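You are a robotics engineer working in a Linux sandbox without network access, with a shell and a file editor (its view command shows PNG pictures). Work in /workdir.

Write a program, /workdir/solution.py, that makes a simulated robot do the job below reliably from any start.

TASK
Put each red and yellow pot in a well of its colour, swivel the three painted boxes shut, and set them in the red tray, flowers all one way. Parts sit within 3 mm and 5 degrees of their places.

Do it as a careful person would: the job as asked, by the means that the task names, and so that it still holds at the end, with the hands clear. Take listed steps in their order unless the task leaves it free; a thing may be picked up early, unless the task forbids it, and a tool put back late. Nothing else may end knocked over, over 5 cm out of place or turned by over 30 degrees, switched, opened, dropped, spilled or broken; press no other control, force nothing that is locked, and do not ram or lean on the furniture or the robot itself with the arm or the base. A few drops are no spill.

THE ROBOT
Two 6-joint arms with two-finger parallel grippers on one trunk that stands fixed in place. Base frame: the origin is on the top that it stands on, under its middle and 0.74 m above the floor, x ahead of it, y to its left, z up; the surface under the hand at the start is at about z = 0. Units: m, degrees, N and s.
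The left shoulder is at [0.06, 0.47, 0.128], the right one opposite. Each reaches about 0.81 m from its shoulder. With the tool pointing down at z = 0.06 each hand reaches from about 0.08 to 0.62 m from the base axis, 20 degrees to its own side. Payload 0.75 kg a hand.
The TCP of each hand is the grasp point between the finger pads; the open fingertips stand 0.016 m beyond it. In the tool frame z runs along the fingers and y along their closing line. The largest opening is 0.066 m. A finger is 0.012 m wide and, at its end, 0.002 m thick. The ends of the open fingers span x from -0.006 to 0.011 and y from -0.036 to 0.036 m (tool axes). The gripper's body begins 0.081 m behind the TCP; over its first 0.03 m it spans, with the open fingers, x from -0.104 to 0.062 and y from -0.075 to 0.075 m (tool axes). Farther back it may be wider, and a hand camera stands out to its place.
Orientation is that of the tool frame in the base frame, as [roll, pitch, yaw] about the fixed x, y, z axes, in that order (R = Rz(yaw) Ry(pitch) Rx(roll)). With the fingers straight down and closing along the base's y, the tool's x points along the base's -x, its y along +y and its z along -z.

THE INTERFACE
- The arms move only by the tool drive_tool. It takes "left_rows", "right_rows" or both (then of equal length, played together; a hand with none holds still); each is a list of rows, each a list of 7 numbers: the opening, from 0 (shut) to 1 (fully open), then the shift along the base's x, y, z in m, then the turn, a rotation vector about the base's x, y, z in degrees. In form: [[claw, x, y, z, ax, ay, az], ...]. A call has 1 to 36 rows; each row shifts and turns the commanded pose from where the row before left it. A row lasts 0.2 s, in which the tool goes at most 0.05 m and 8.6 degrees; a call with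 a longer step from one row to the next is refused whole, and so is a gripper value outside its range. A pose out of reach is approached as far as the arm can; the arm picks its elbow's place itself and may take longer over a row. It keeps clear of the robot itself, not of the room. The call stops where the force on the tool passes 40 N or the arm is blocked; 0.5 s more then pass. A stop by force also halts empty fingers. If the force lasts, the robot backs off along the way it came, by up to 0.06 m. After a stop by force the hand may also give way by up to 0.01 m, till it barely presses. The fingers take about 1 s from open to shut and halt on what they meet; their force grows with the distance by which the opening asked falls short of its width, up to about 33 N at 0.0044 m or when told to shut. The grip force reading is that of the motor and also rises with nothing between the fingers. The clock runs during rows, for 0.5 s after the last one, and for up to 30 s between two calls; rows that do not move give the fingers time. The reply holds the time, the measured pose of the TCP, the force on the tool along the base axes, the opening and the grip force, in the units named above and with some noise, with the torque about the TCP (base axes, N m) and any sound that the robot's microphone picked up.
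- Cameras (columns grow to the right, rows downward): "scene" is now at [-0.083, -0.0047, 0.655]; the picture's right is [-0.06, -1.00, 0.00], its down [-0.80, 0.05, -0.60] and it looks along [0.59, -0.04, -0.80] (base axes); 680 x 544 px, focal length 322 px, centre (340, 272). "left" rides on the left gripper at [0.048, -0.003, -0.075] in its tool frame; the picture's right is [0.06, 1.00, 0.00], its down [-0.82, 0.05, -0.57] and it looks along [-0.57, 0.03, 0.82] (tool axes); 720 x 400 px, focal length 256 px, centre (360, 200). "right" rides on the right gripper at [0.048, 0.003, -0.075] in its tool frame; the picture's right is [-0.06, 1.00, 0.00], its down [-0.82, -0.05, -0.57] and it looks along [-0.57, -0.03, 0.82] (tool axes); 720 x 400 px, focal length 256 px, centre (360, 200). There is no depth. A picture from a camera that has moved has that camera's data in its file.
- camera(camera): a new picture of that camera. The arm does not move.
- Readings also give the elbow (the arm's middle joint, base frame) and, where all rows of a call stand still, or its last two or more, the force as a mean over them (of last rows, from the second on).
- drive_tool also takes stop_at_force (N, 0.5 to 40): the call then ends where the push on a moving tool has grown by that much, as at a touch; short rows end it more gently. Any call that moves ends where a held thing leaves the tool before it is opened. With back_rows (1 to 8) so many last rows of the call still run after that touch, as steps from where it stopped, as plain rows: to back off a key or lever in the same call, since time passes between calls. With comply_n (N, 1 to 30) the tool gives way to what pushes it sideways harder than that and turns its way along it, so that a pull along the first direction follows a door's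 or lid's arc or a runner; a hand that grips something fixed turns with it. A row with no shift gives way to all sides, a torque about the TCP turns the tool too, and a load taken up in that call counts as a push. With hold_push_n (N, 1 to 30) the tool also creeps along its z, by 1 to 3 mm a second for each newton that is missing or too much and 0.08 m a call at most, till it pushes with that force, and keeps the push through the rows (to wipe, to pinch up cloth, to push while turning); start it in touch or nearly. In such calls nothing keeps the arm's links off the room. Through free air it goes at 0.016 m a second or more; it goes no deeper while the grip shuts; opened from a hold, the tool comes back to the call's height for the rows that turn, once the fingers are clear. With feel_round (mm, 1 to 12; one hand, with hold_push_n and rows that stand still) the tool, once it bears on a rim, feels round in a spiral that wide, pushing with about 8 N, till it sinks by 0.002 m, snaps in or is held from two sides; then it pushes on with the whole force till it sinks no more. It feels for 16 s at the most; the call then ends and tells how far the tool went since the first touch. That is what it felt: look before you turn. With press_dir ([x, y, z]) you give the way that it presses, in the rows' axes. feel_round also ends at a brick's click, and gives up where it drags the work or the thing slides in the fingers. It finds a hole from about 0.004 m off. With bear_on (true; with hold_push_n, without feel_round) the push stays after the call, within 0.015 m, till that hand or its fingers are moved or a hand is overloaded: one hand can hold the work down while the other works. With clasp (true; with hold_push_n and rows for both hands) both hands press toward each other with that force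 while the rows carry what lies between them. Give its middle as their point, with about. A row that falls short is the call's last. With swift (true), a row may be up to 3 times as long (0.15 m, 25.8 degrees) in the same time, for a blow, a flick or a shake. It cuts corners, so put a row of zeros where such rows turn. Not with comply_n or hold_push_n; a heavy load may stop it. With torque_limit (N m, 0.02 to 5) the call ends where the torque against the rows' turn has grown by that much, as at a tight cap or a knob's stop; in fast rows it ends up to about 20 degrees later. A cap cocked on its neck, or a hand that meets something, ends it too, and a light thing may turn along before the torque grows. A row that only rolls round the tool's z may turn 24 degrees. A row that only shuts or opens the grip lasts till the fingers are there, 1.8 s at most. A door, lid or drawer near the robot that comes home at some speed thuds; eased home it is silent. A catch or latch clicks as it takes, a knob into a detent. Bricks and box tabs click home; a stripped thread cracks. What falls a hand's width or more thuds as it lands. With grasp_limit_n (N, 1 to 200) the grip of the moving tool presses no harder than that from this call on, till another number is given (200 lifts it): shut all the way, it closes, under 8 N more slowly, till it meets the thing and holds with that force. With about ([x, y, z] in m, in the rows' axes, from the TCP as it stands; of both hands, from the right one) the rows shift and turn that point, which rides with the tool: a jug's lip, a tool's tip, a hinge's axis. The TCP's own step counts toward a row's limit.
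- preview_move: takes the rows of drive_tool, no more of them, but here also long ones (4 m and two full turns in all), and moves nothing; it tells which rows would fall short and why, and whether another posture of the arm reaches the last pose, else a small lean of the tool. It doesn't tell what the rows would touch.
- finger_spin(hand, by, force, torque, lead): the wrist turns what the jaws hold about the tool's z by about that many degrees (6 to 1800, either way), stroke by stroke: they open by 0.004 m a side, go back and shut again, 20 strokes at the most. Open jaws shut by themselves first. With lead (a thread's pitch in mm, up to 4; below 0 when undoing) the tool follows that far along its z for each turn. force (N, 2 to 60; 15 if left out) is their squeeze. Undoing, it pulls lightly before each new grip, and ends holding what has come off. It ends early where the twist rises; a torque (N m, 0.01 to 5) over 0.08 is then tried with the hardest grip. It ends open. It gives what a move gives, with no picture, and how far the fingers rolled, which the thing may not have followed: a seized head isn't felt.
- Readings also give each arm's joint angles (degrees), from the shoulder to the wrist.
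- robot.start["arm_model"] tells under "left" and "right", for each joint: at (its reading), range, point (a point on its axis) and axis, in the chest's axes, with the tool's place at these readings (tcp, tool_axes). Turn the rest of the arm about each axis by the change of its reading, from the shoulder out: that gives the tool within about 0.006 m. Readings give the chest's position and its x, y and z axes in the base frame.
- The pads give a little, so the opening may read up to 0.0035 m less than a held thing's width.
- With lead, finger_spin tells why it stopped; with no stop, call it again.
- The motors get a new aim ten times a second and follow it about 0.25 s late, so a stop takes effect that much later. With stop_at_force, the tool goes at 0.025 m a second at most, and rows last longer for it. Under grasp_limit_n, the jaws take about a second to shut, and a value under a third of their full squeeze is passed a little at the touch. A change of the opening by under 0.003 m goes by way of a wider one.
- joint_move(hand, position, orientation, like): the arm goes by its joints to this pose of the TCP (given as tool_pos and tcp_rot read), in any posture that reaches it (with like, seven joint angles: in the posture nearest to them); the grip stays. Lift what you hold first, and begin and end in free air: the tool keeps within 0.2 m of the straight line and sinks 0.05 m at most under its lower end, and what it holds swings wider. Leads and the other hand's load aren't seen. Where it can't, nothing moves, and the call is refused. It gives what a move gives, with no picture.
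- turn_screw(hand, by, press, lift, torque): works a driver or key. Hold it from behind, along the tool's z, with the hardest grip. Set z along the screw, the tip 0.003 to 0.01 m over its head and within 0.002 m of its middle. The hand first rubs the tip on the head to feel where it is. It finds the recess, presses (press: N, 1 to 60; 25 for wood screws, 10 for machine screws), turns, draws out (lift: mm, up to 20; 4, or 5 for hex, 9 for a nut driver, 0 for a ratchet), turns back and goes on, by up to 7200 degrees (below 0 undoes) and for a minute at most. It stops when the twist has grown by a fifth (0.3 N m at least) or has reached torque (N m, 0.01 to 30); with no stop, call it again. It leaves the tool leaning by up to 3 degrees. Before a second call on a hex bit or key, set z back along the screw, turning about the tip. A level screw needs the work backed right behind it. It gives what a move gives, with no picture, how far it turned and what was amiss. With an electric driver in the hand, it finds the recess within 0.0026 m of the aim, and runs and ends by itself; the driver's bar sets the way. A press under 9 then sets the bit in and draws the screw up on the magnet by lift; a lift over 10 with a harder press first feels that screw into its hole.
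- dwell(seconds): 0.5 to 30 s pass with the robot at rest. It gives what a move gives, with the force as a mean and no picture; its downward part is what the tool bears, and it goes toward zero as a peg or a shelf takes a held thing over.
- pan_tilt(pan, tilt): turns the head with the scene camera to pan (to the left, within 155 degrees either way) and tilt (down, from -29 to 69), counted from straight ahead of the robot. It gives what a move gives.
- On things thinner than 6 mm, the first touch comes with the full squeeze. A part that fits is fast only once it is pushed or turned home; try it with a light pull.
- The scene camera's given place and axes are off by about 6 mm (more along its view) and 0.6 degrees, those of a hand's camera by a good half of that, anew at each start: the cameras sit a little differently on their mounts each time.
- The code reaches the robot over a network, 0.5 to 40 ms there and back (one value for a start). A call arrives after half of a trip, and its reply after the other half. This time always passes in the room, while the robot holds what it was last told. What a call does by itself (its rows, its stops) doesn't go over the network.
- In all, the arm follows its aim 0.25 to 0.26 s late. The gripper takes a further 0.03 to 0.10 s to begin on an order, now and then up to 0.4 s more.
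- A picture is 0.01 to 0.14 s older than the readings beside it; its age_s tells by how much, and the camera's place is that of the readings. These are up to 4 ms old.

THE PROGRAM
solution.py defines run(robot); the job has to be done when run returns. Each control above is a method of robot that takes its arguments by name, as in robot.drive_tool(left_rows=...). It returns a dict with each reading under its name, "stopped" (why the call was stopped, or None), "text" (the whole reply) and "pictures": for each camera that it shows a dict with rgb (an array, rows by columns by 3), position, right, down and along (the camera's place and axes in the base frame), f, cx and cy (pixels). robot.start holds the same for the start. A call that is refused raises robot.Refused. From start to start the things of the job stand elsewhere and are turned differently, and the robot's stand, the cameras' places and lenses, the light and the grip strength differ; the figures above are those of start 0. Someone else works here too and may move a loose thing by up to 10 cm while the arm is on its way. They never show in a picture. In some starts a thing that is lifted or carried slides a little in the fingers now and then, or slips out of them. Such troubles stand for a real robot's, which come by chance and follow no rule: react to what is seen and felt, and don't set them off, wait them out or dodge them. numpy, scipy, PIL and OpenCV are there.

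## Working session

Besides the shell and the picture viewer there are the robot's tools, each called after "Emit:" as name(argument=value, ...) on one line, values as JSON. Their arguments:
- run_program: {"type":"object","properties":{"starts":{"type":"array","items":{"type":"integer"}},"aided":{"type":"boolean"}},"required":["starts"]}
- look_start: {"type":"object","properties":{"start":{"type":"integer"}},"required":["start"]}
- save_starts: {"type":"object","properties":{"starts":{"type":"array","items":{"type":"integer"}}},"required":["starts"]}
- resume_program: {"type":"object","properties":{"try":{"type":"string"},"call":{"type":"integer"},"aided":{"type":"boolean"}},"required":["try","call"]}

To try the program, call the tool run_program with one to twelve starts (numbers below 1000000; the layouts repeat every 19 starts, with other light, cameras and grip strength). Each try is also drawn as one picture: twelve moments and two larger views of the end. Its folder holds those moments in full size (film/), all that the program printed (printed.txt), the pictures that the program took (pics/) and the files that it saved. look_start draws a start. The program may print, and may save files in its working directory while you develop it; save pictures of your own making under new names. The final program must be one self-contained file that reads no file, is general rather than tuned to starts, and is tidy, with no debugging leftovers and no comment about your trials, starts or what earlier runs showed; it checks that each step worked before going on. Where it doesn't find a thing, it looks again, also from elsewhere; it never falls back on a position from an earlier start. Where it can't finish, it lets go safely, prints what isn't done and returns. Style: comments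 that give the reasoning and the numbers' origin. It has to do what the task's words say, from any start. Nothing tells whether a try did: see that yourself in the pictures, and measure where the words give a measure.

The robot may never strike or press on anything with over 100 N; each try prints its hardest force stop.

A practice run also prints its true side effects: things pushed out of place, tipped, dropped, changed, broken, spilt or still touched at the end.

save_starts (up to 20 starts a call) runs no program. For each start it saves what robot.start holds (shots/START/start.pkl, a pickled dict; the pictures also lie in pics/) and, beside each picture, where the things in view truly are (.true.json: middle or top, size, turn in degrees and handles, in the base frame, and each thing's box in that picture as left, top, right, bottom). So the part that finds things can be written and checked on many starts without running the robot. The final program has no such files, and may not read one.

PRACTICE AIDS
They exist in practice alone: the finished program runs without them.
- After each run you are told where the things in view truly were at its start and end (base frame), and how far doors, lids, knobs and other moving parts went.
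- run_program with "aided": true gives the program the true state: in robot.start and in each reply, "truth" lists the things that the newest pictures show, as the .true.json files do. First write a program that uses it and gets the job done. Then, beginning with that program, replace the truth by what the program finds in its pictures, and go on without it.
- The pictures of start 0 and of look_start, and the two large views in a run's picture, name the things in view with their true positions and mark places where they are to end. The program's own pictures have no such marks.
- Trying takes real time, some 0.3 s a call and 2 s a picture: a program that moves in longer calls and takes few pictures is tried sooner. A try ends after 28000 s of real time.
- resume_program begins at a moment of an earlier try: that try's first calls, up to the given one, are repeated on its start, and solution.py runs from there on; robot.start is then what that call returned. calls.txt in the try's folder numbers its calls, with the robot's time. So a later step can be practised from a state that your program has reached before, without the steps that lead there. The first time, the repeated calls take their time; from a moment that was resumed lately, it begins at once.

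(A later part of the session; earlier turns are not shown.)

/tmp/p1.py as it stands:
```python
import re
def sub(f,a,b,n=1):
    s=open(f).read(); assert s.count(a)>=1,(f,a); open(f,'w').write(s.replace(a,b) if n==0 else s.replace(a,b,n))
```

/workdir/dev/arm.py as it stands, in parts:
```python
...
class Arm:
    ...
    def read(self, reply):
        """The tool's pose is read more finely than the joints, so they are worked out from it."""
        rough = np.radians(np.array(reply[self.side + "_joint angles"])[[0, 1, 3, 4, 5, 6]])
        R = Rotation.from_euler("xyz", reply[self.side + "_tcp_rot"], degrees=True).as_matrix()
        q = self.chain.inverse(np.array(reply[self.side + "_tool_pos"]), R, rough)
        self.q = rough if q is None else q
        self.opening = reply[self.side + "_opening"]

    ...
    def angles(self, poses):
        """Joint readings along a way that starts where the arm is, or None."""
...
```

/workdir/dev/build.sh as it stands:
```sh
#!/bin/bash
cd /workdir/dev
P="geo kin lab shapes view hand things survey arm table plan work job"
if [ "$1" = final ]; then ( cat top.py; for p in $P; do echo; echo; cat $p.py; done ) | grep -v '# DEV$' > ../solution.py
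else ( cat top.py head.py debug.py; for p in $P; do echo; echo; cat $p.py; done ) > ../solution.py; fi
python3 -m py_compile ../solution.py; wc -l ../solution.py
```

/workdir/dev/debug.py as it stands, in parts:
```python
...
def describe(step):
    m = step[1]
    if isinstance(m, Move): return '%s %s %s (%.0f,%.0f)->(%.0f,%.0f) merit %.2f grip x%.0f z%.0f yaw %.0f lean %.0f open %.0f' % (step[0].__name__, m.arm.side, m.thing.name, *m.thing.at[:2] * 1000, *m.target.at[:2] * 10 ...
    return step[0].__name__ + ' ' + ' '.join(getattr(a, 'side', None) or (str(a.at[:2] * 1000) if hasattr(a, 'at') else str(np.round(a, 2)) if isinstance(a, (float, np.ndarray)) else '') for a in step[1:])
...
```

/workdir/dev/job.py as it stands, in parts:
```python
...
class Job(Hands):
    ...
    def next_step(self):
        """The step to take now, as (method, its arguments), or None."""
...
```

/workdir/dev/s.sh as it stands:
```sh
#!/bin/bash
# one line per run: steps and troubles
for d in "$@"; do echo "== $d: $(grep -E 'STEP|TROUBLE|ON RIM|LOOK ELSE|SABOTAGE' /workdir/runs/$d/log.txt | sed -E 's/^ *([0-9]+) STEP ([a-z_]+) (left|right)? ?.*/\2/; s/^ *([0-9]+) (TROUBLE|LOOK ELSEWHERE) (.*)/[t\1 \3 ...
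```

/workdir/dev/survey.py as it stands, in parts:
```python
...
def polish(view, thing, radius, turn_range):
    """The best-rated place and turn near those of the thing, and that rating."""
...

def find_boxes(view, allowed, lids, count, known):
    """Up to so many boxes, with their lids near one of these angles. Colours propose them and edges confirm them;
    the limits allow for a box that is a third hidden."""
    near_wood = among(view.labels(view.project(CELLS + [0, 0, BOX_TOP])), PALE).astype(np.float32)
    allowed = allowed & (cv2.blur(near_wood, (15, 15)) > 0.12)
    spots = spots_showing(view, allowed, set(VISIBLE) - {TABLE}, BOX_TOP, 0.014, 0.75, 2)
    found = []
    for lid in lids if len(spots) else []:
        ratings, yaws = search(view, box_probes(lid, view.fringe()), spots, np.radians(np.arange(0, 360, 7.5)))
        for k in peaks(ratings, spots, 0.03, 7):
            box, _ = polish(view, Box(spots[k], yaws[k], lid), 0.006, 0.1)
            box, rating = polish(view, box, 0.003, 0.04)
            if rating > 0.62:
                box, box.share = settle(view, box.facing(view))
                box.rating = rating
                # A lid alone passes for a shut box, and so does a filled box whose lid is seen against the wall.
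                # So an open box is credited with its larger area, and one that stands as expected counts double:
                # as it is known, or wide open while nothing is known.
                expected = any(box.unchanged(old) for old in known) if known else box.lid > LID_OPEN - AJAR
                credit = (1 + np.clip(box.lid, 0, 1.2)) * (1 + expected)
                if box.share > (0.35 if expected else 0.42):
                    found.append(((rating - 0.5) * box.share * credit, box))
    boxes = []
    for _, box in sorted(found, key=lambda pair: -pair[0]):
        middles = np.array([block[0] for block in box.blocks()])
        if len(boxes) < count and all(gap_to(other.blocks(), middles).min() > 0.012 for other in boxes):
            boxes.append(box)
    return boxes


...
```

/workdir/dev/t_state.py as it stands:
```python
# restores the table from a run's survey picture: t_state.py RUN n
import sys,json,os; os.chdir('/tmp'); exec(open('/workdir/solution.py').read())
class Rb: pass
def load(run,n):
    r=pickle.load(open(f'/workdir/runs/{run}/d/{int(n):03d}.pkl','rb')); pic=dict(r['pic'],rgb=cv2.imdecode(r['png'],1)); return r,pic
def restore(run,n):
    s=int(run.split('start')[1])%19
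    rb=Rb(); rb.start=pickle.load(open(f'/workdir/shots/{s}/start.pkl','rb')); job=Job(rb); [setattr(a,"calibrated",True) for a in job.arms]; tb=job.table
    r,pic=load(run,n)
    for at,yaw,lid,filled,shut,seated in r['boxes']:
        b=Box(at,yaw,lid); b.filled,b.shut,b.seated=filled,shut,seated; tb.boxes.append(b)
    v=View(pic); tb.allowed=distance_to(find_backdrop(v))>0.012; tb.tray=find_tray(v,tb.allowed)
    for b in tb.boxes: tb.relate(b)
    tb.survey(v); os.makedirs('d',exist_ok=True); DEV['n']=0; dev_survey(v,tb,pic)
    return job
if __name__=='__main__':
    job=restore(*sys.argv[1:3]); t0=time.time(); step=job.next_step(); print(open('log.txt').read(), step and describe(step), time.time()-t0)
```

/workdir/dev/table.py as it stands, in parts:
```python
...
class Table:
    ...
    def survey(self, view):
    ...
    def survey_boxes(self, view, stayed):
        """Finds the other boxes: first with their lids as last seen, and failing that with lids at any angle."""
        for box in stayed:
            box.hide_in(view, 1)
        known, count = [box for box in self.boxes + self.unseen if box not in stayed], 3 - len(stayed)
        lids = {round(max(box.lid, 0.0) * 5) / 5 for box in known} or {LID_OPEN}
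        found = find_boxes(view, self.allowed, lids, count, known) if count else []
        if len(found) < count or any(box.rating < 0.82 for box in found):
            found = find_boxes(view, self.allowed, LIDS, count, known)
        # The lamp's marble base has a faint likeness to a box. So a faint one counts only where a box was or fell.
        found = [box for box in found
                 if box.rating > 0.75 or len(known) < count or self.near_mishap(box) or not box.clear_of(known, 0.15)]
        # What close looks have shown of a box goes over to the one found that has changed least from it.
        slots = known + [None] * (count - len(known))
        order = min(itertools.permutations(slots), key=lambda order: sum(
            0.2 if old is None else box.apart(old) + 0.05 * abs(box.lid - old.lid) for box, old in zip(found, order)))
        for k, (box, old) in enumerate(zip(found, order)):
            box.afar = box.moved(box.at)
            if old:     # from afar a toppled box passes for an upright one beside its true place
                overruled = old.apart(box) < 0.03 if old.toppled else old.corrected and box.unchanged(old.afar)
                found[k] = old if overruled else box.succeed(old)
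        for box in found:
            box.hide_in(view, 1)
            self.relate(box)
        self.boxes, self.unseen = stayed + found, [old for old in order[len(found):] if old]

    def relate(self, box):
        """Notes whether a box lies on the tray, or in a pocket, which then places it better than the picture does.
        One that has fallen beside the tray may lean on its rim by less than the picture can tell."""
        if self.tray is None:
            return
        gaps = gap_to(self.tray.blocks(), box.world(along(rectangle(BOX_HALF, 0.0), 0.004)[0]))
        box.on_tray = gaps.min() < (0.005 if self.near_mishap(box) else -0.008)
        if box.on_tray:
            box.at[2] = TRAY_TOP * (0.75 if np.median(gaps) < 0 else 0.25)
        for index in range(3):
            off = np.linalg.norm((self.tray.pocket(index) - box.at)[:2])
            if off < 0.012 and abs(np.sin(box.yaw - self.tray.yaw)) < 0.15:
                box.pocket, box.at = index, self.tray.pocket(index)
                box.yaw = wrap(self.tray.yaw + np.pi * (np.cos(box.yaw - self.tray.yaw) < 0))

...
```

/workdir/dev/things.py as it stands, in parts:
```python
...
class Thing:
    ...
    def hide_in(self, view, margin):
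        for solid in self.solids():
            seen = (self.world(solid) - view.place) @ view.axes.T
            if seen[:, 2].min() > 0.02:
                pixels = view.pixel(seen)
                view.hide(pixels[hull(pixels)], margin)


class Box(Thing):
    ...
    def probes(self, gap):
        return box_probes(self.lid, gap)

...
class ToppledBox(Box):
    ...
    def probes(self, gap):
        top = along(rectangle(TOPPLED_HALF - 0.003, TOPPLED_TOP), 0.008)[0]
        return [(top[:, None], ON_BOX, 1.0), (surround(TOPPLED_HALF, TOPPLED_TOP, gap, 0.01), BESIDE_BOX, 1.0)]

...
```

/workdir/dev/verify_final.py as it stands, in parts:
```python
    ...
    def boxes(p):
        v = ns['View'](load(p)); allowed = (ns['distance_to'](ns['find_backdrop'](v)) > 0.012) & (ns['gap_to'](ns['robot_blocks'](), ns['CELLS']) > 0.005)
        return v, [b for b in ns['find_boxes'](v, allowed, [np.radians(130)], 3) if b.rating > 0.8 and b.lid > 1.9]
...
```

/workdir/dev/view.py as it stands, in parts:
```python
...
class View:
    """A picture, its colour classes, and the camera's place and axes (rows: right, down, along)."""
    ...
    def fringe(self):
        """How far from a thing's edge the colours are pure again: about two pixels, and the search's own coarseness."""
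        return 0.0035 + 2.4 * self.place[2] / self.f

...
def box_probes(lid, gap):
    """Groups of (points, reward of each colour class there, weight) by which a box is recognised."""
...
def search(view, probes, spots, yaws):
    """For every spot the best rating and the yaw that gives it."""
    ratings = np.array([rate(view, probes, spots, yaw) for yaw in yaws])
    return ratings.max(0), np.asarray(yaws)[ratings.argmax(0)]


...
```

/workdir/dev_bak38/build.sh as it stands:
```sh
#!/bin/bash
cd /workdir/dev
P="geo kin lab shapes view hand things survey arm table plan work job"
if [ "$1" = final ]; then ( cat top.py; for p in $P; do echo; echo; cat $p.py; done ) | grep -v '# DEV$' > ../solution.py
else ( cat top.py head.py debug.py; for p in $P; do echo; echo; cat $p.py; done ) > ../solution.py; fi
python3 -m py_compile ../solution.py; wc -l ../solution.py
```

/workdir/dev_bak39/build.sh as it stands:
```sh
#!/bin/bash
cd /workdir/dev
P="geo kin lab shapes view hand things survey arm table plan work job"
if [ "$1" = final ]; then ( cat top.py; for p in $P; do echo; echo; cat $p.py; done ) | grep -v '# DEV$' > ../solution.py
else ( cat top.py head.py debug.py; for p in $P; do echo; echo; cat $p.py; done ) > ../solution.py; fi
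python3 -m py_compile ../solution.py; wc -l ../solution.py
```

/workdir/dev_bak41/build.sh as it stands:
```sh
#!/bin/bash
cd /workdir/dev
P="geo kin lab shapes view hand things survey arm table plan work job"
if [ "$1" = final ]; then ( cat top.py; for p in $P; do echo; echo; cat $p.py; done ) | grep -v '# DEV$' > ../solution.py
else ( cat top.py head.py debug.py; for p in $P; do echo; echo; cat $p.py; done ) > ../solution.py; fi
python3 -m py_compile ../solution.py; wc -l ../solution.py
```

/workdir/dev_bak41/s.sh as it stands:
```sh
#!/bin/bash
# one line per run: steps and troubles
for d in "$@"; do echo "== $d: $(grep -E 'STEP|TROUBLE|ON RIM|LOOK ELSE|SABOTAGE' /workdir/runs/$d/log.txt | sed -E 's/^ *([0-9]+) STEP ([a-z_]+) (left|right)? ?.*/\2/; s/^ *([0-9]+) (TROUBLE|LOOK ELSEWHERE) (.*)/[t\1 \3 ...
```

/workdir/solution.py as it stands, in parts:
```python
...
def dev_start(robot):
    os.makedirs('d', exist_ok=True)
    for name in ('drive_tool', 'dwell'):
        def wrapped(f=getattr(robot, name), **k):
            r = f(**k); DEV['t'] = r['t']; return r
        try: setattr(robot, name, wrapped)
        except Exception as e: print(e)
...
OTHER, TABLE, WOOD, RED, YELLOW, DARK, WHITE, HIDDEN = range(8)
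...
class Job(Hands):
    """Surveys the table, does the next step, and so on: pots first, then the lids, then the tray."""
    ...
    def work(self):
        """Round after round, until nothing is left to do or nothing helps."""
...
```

View /workdir/v/a.png

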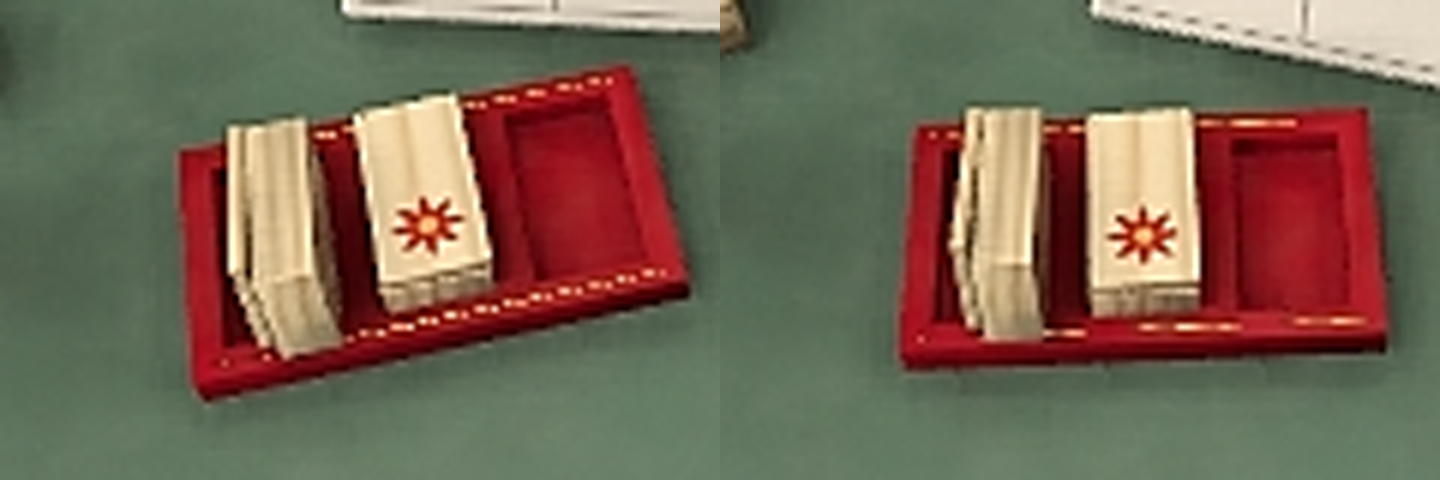

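```bash
cd /workdir/runs; ls 039*/; for f in 039*/*.py; do tail -25 $f; done 2>/dev/null; awk '$0 ~ /./' 043_start4045/calls.txt | tail -28 | cut -c1-140
```

```text
calls.txt
d
film
film.png
log.txt
pics
printed.txt
solution.py
            except Exception as trouble:    # whatever it was, the next round sets the load down and looks afresh
                self.note_setback(trouble)


def run(robot):
    dev_start(robot)  # DEV
    job = Job(robot)
    job.work()
    undone = ["%d %s" % item for item in job.undone()]
    print("Not done: " + "; ".join(undone) if undone else "Done.")


def run(robot):
    dev_start(robot)
    robot.start["pictures"] = {s: robot.camera(camera=s)["pictures"][s] for s in ("left", "right")}
    job = Job(robot)
    table = job.table
    for arm in job.arms: arm.parked = True
    def full(at, yaw, lid=0.0):
        b = Box(at, np.radians(yaw), lid); b.filled = {RED: True, YELLOW: True}; b.shut = lid == 0; b.checked = True
        return b
    table.boxes = [full([0.169, 0.170, 0], -5), full([0.388, 0.265, 0], 115), full([0.623, -0.222, 0], 131, LID_OPEN)]
    job.work()
    undone = ["%d %s" % item for item in job.undone()]
    print("Not done: " + "; ".join(undone) if undone else "Done.")
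242 460.3 s drive_tool
243 460.3 s camera
244 461.9 s drive_tool
245 461.9 s camera
246 463.2 s drive_tool
247 464.7 s drive_tool
248 464.7 s camera
249 466.2 s drive_tool
250 472.5 s drive_tool
251 474.0 s dwell
252 477.0 s drive_tool
253 477.0 s camera
254 488.3 s pan_tilt
255 488.3 s camera
256 500.1 s pan_tilt
257 500.1 s camera
258 511.1 s pan_tilt
259 511.1 s camera
260 523.7 s pan_tilt
261 523.7 s camera
262 534.5 s pan_tilt
263 534.5 s camera
264 544.8 s pan_tilt
265 544.8 s camera
266 555.1 s pan_tilt
267 555.1 s camera
268 565.3 s pan_tilt
269 565.3 s camera
```

```bash
cd /workdir/dev; python3 - <<'EOF'
exec(open('/tmp/p1.py').read())
sub('survey.py', '''def find_boxes(view, allowed, lids, count, known):
    """Up to so many boxes, with their lids near one of these angles. Colours propose them and edges confirm them;
    the limits allow for a box that is a third hidden."""
''', '''def find_boxes(view, allowed, lids, count, known, kind=Box):
    """Up to so many boxes, with their lids near one of these angles. Colours propose them and edges confirm them;
    the limits allow for a box that is a third hidden."""
''')
sub('survey.py', '''        ratings, yaws = search(view, box_probes(lid, view.fringe()), spots, np.radians(np.arange(0, 360, 7.5)))
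''', '''        probes = kind(spots[0], lid=lid).probes(view.fringe())
        ratings, yaws = search(view, probes, spots, np.radians(np.arange(0, 360, 7.5)))
''')
sub('survey.py', "polish(view, Box(spots[k], yaws[k], lid), 0.006, 0.1)", "polish(view, kind(spots[k], yaws[k], lid), 0.006, 0.1)")
sub('table.py', '''        # What close looks have shown of a box goes over''', '''        if len(found) < count and self.mishaps:         # one that has fallen may lie on its side
            for box in found:
                box.hide_in(view, 1)
            found += filter(self.near_mishap, find_boxes(view, self.allowed, [0.0], 1, [], ToppledBox))
        # What close looks have shown of a box goes over''')
EOF
./build.sh; cat > /tmp/t7.py <<'EOF'
import sys; A=sys.argv[1:]; __name__='t'
exec(open('/workdir/dev/t_state.py').read())
for run,n0,ns,m in (('043_start4045',82,(86,87,88,89),(0.37,0.22)),('041_start4031',72,(76,77,78,79),(0.25,0.1))):
    job=restore(run,n0); tb=job.table; tb.mishaps=[np.r_[m,0.0]]
    for n in ns:
        r,pic=load(run,n); tb.survey(View(pic))
        print(n,' '.join('%s(%.0f,%.0f,%.0f,%.0f,l%.0f|%.2f %.2f)'%(b.name,*b.at*1000,*np.degrees([b.yaw,b.lid]),getattr(b,'rating',0),getattr(b,'share',0)) for b in tb.boxes))
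    step=job.next_step(); print(step and describe(step))
    # what else would pass for a toppled box
    v=View(pic); [b.hide_in(v,1) for b in tb.boxes]
    print('others',[(np.round(b.at[:2]*1000),round(float(b.rating),2),round(b.share,2)) for b in find_boxes(v,tb.allowed,[0.0],3,[],ToppledBox)])
EOF
python3 /tmp/t7.py
```

```text
2738 ../solution.py
86 box(399,186,4,-165,l0|0.00 0.00) box(514,462,0,31,l0|1.00 0.93) toppled box(382,252,4,15,l0|0.85 0.84)
87 box(401,187,4,-165,l0|0.00 0.00) toppled box(383,252,4,15,l0|0.85 0.84) box(515,462,0,30,l0|1.00 0.95)
88 box(399,185,4,-165,l0|0.00 0.00) toppled box(382,251,4,15,l0|0.85 0.84) box(513,460,0,31,l0|1.00 0.83)
89 box(399,186,4,-165,l0|0.00 0.00) toppled box(381,252,4,15,l0|0.85 0.84) box(513,462,0,31,l0|1.00 0.91)
carry_aside left toppled box (381,252)->(308,384) merit 1.02 grip x-14 z18 yaw 0 lean 0 open 56
others []
76 box(338,390,0,72,l0|1.00 0.95) box(139,-142,0,33,l0|1.00 0.94) toppled box(230,140,4,-166,l0|0.92 0.93)
77 box(336,390,0,72,l0|1.00 1.00) box(137,-143,0,33,l0|1.00 0.97) toppled box(230,140,4,-166,l0|0.92 0.93)
78 box(142,-142,0,33,l0|1.00 0.93) box(341,391,0,71,l0|1.00 0.92) toppled box(230,140,4,-166,l0|0.92 0.93)
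79 box(139,-142,0,34,l0|1.00 1.00) box(337,390,0,72,l0|1.00 0.97) toppled box(230,140,4,-166,l0|0.92 0.93)
carry_aside left toppled box (230,140)->(100,160) merit 1.74 grip x14 z18 yaw 180 lean 0 open 63
others []
```

```bash
cd /workdir/dev; python3 - <<'EOF'
exec(open('/tmp/p1.py').read())
sub('table.py', "            if off < 0.012 and abs(np.sin(box.yaw - self.tray.yaw)) < 0.15:\n", "            if off < 0.012 and abs(np.sin(box.yaw - self.tray.yaw)) < 0.15 and not box.toppled:\n")
EOF
cat > resume.py <<'EOF'


def run(robot):
    dev_start(robot)
    robot.start["pictures"] = {s: robot.camera(camera=s)["pictures"][s] for s in ("left", "right")}
    job = Job(robot)
    table = job.table
    for arm in job.arms: arm.parked = True
    for x, y, yaw in RESUME['boxes']:
        b = Box([x / 1000, y / 1000, 0], np.radians(yaw)); b.filled = {RED: True, YELLOW: True}; b.shut = True; table.boxes.append(b)
    table.mishaps = [np.r_[RESUME['mishap'], 0.0] / 1000]
    job.work()
    undone = ["%d %s" % item for item in job.undone()]
    print("Not done: " + "; ".join(undone) if undone else "Done.")
EOF
./build.sh; cat resume.py >> ../solution.py; echo "RESUME = dict(boxes=[(399,186,-165),(514,462,31),(370,230,-165)], mishap=(370,230))" >> ../solution.py; tail -22 ../runs/041_start4031/calls.txt | head -8
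```

```text
2738 ../solution.py
213 417.4 s camera
214 419.1 s drive_tool
215 419.1 s camera
216 427.5 s drive_tool
217 428.8 s drive_tool
218 428.9 s camera
219 445.9 s pan_tilt
220 445.9 s camera
```

Emit:
resume_program(try="043_start4045", call=252)

```text
start 4045: the program ran to its end; ended at 678 s after 95 calls; force stops 0; side effects: none; picture: runs/044_start4045/film.png
truly, at the start (base frame, m): red gift tray middle [0.39, 0.184, 0.008], turned -75.0 degrees; painted pine box middle [0.227, 0.449, 0.013], turned 127.0 degrees; yellow pot middle [0.214, 0.09, 0.009], turned -62.0 degrees; red pot middle [0.416, -0.07, 0.009], turned 60.0 degrees; painted pine box middle [0.453, 0.414, 0.013], turned 64.0 degrees; yellow pot middle [0.401, 0.026, 0.009], turned 176.0 degrees; red pot middle [0.088, -0.036, 0.009], turned 107.0 degrees; painted pine box middle [0.259, -0.039, 0.013], turned 103.0 degrees; yellow pot middle [0.374, -0.258, 0.009], turned 50.0 degrees; red pot middle [0.296, -0.19, 0.009], turned 161.0 degrees; painted swivel lid middle [0.276, -0.125, 0.03], turned to 130.0 degrees (shut 0.0, open 135.0); painted swivel lid middle [0.412, 0.335, 0.03], turned to 130.0 degrees (shut 0.0, open 135.0); painted swivel lid middle [0.278, 0.377, 0.03], turned to 130.0 degrees (shut 0.0, open 135.0); gift set leaflet middle [0.607, 0.032, 0.133], turned -94.0 degrees; brass top nut middle [0.298, -0.33, 0.023], turned -90.0 degrees; green bead middle [0.293, -0.405, 0.028], turned -90.0 degrees
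truly, at the end (base frame, m): red gift tray middle [0.391, 0.184, 0.008], turned -75.0 degrees; painted pine box middle [0.39, 0.183, 0.017], turned -165.0 degrees; painted pine box middle [0.409, 0.118, 0.017], turned -165.0 degrees; painted pine box middle [0.374, 0.249, 0.017], turned -165.0 degrees; red bead middle [0.293, -0.485, 0.02], turned -90.0 degrees; green bead middle [0.293, -0.405, 0.028], turned -90.0 degrees; brass top nut middle [0.298, -0.33, 0.023], turned -90.0 degrees; short lamp arm middle [0.388, -0.415, 0.012], turned -88.0 degrees; marble lamp base middle [0.338, -0.65, 0.084], turned -90.0 degrees; long lamp arm middle [0.463, -0.425, 0.012], turned -88.0 degrees; painted swivel lid middle [0.374, 0.249, 0.034], turned to 0.8 degrees (shut 0.0, open 135.0); painted swivel lid middle [0.391, 0.183, 0.034], turned to 0.9 degrees (shut 0.0, open 135.0); lamp tree leaflet middle [0.635, -0.65, 0.133], turned -90.0 degrees; painted swivel lid middle [0.409, 0.118, 0.034], turned to 0.0 degrees (shut 0.0, open 135.0)
truly, parts that move: painted swivel lid turns from 0 (shut) to 135 (open) degrees: 130 at the start, 130 to 130 on the way, 130 at the end; painted swivel lid turns from 0 (shut) to 135 (open) degrees: 130 at the start, 130 to 130 on the way, 130 at the end; painted swivel lid turns from 0 (shut) to 135 (open) degrees: 130 at the start, 130 to 130 on the way, 130 at the end; painted swivel lid turns from 0 (shut) to 135 (open) degrees: 130 at the start, 130 to 130 on the way, 130 at the end; painted swivel lid turns from 0 (shut) to 135 (open) degrees: 130 at the start, -0 to 130 on the way, 4.9 at the end; painted swivel lid turns from 0 (shut) to 135 (open) degrees: 130.2 at the start, 130.2 to 130.2 on the way, 130.2 at the end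; painted swivel lid turns from 0 (shut) to 135 (open) degrees: -0 at the start, -0 to -0 on the way, -0 at the end; painted swivel lid turns from 0 (shut) to 135 (open) degrees: 130.1 at the start, 130.1 to 130.1 on the way, 130.1 at the end
Done.
```

```bash
cd /workdir/runs; ../dev/s.sh 044* | cut -c1-400; cd ../dev; ./build.sh; cat resume.py >> ../solution.py; echo "RESUME = dict(boxes=[(338,390,72),(139,-142,33),(230,117,-15)], mishap=(240,110))" >> ../solution.py
```

```text
== 044_start4045: calibrate calibrate carry_aside tip_over look_over seat look_over seat look_over 
2738 ../solution.py
```

Emit:
resume_program(try="041_start4031", call=217)

```text
start 4031: the program ran to its end; ended at 762 s after 163 calls; force stops 0; side effects: none; picture: runs/045_start4031/film.png
truly, at the start (base frame, m): red gift tray middle [0.322, 0.072, 0.008], turned -79.0 degrees; painted pine box middle [0.142, 0.178, 0.013], turned 20.0 degrees; yellow pot middle [0.491, 0.111, 0.009], turned -1.0 degrees; red pot middle [0.381, -0.271, 0.009], turned -11.0 degrees; painted pine box middle [0.338, 0.307, 0.013], turned 89.0 degrees; yellow pot middle [0.469, 0.038, 0.009], turned -31.0 degrees; red pot middle [0.472, -0.057, 0.009], turned -58.0 degrees; painted pine box middle [0.124, -0.148, 0.013], turned 55.0 degrees; yellow pot middle [0.142, 0.05, 0.009], turned -96.0 degrees; red pot middle [0.217, -0.153, 0.009], turned -128.0 degrees; painted swivel lid middle [0.334, 0.218, 0.03], turned to 130.0 degrees (shut 0.0, open 135.0); painted swivel lid middle [0.058, 0.15, 0.03], turned to 130.0 degrees (shut 0.0, open 135.0); painted swivel lid middle [0.072, -0.219, 0.03], turned to 130.0 degrees (shut 0.0, open 135.0); gift set leaflet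 middle [0.634, 0.063, 0.133], turned -91.0 degrees; brass top nut middle [0.298, -0.38, 0.023], turned -90.0 degrees
truly, at the end (base frame, m): red gift tray middle [0.323, 0.072, 0.008], turned -79.0 degrees; painted pine box middle [0.311, 0.137, 0.017], turned 11.0 degrees; painted pine box middle [0.322, 0.072, 0.017], turned 11.0 degrees; painted pine box middle [0.337, 0.004, 0.017], turned 10.0 degrees; green bead middle [0.293, -0.455, 0.028], turned -90.0 degrees; red bead middle [0.293, -0.535, 0.02], turned -90.0 degrees; brass top nut middle [0.298, -0.38, 0.023], turned -90.0 degrees; short lamp arm middle [0.388, -0.465, 0.012], turned -88.0 degrees; long lamp arm middle [0.463, -0.475, 0.012], turned -88.0 degrees; marble lamp base middle [0.338, -0.7, 0.084], turned -90.0 degrees; painted swivel lid middle [0.311, 0.138, 0.034], turned to 0.6 degrees (shut 0.0, open 135.0)
truly, parts that move: painted swivel lid turns from 0 (shut) to 135 (open) degrees: 130 at the start, 130 to 130 on the way, 130 at the end; painted swivel lid turns from 0 (shut) to 135 (open) degrees: 130 at the start, 130 to 130 on the way, 130 at the end; painted swivel lid turns from 0 (shut) to 135 (open) degrees: 130 at the start, 130 to 130 on the way, 130 at the end; painted swivel lid turns from 0 (shut) to 135 (open) degrees: 130 at the start, -0 to 130 on the way, 0.6 at the end; painted swivel lid turns from 0 (shut) to 135 (open) degrees: 130 at the start, 130 to 130 on the way, 130 at the end; painted swivel lid turns from 0 (shut) to 135 (open) degrees: 130 at the start, 130 to 130 on the way, 130 at the end; painted swivel lid turns from 0 (shut) to 135 (open) degrees: 129.7 at the start, 129.7 to 129.7 on the way, 129.7 at the end; painted swivel lid turns from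 0 (shut) to 135 (open) degrees: -0 at the start, -0 to -0 on the way, -0 at the end
Setback: the tray is not where it was
Done.
```

```bash
cd /workdir/dev; ./build.sh final; echo long:; awk 'length>120 {print FILENAME": "FNR}' ../solution.py; echo unused:; python3 /tmp/unused.py; echo leftovers:; grep -n -i "DEV\b\|sabot\|resume\|pickle\|open(\|log(\|trial\|start [0-9]\|tried\|earlier run\|truth" ../solution.py; rm -rf ../dev_bak46; cp -r ../dev ../dev_bak46; cp ../solution.py ../dev_bak46/final.py; md5sum ../solution.py; tail -8 ../solution.py
```

```text
2636 ../solution.py
long:
unused:
unused top run
unused in facing 602 {'view'}
unused in overhang 605 {'x'}
unused in edges 737 {'lid'}
unused in facing 747 {'view'}
unused in edges 770 {'lid'}
unused in probes 797 {'gap'}
unused in edges 800 {'lid'}
undefined ['values', 'wishes']
attrs read but never stored: ['DIST_L2', 'GaussianBlur', 'INTER_LINEAR', 'MORPH_OPEN', 'T', 'abs', 'all', 'any', 'append', 'arange', 'arcsin', 'arctan2', 'argmax', 'argmin', 'argsort', 'argwhere', 'array', 'as_euler', 'as_matrix', 'as_rotvec', 'asarray', 'astype', 'blur', 'broadcast_to', 'c_', 'camera', 'ceil', 'clip', 'convexHull', 'cos', 'cross', 'cumsum', 'degrees', 'diag', 'diff', 'dilate', 'distanceTransform', 'drive_tool', 'dwell', 'eigh', 'exp', 'eye', 'fillConvexPoly', 'fillPoly', 'float32', 'from_euler', 'from_matrix', 'from_rotvec', 'fromkeys', 'full', 'hypot', 'inf', 'insert', 'int32', 'inv', 'isfinite', 'items', 'ix_', 'join', 'joint_move', 'linalg', 'linspace', 'log', 'lru_cache', 'max', 'maximum', 'mean', 'median', 'meshgrid', 'min', 'minimum', 'morphologyEx', 'moveaxis', 'nan', 'norm', 'ones', 'ones_like', 'pan_tilt', 'partial', 'permutations', 'pi', 'polylines', 'product', 'r_', 'radians', 'ravel', 'remap', 'remove', 'reshape',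 'rint', 'shape', 'sin', 'sqrt', 'stack', 'sum', 'suppress', 'tanh', 'tile', 'tolist', 'trace', 'transpose', 'uint8', 'unravel_index', 'values', 'vstack', 'where', 'zeros', 'zeros_like']
leftovers:
105:    u, v = np.log(soft[..., 0] / soft[..., 1]), np.log(soft[..., 2] / soft[..., 1])
216:        return np.log(colour[seen]).mean(0) if seen.mean() > 0.5 else np.full(3, np.nan)
531:        return np.tanh(np.log((outside + 5) / (inside + 5)) / 1.5).mean(1)
06b3c6d336c8d859e583401cccd8a97c  ../solution.py
                self.note_setback(trouble)


def run(robot):
    job = Job(robot)
    job.work()
    undone = ["%d %s" % item for item in job.undone()]
    print("Not done: " + "; ".join(undone) if undone else "Done.")
```

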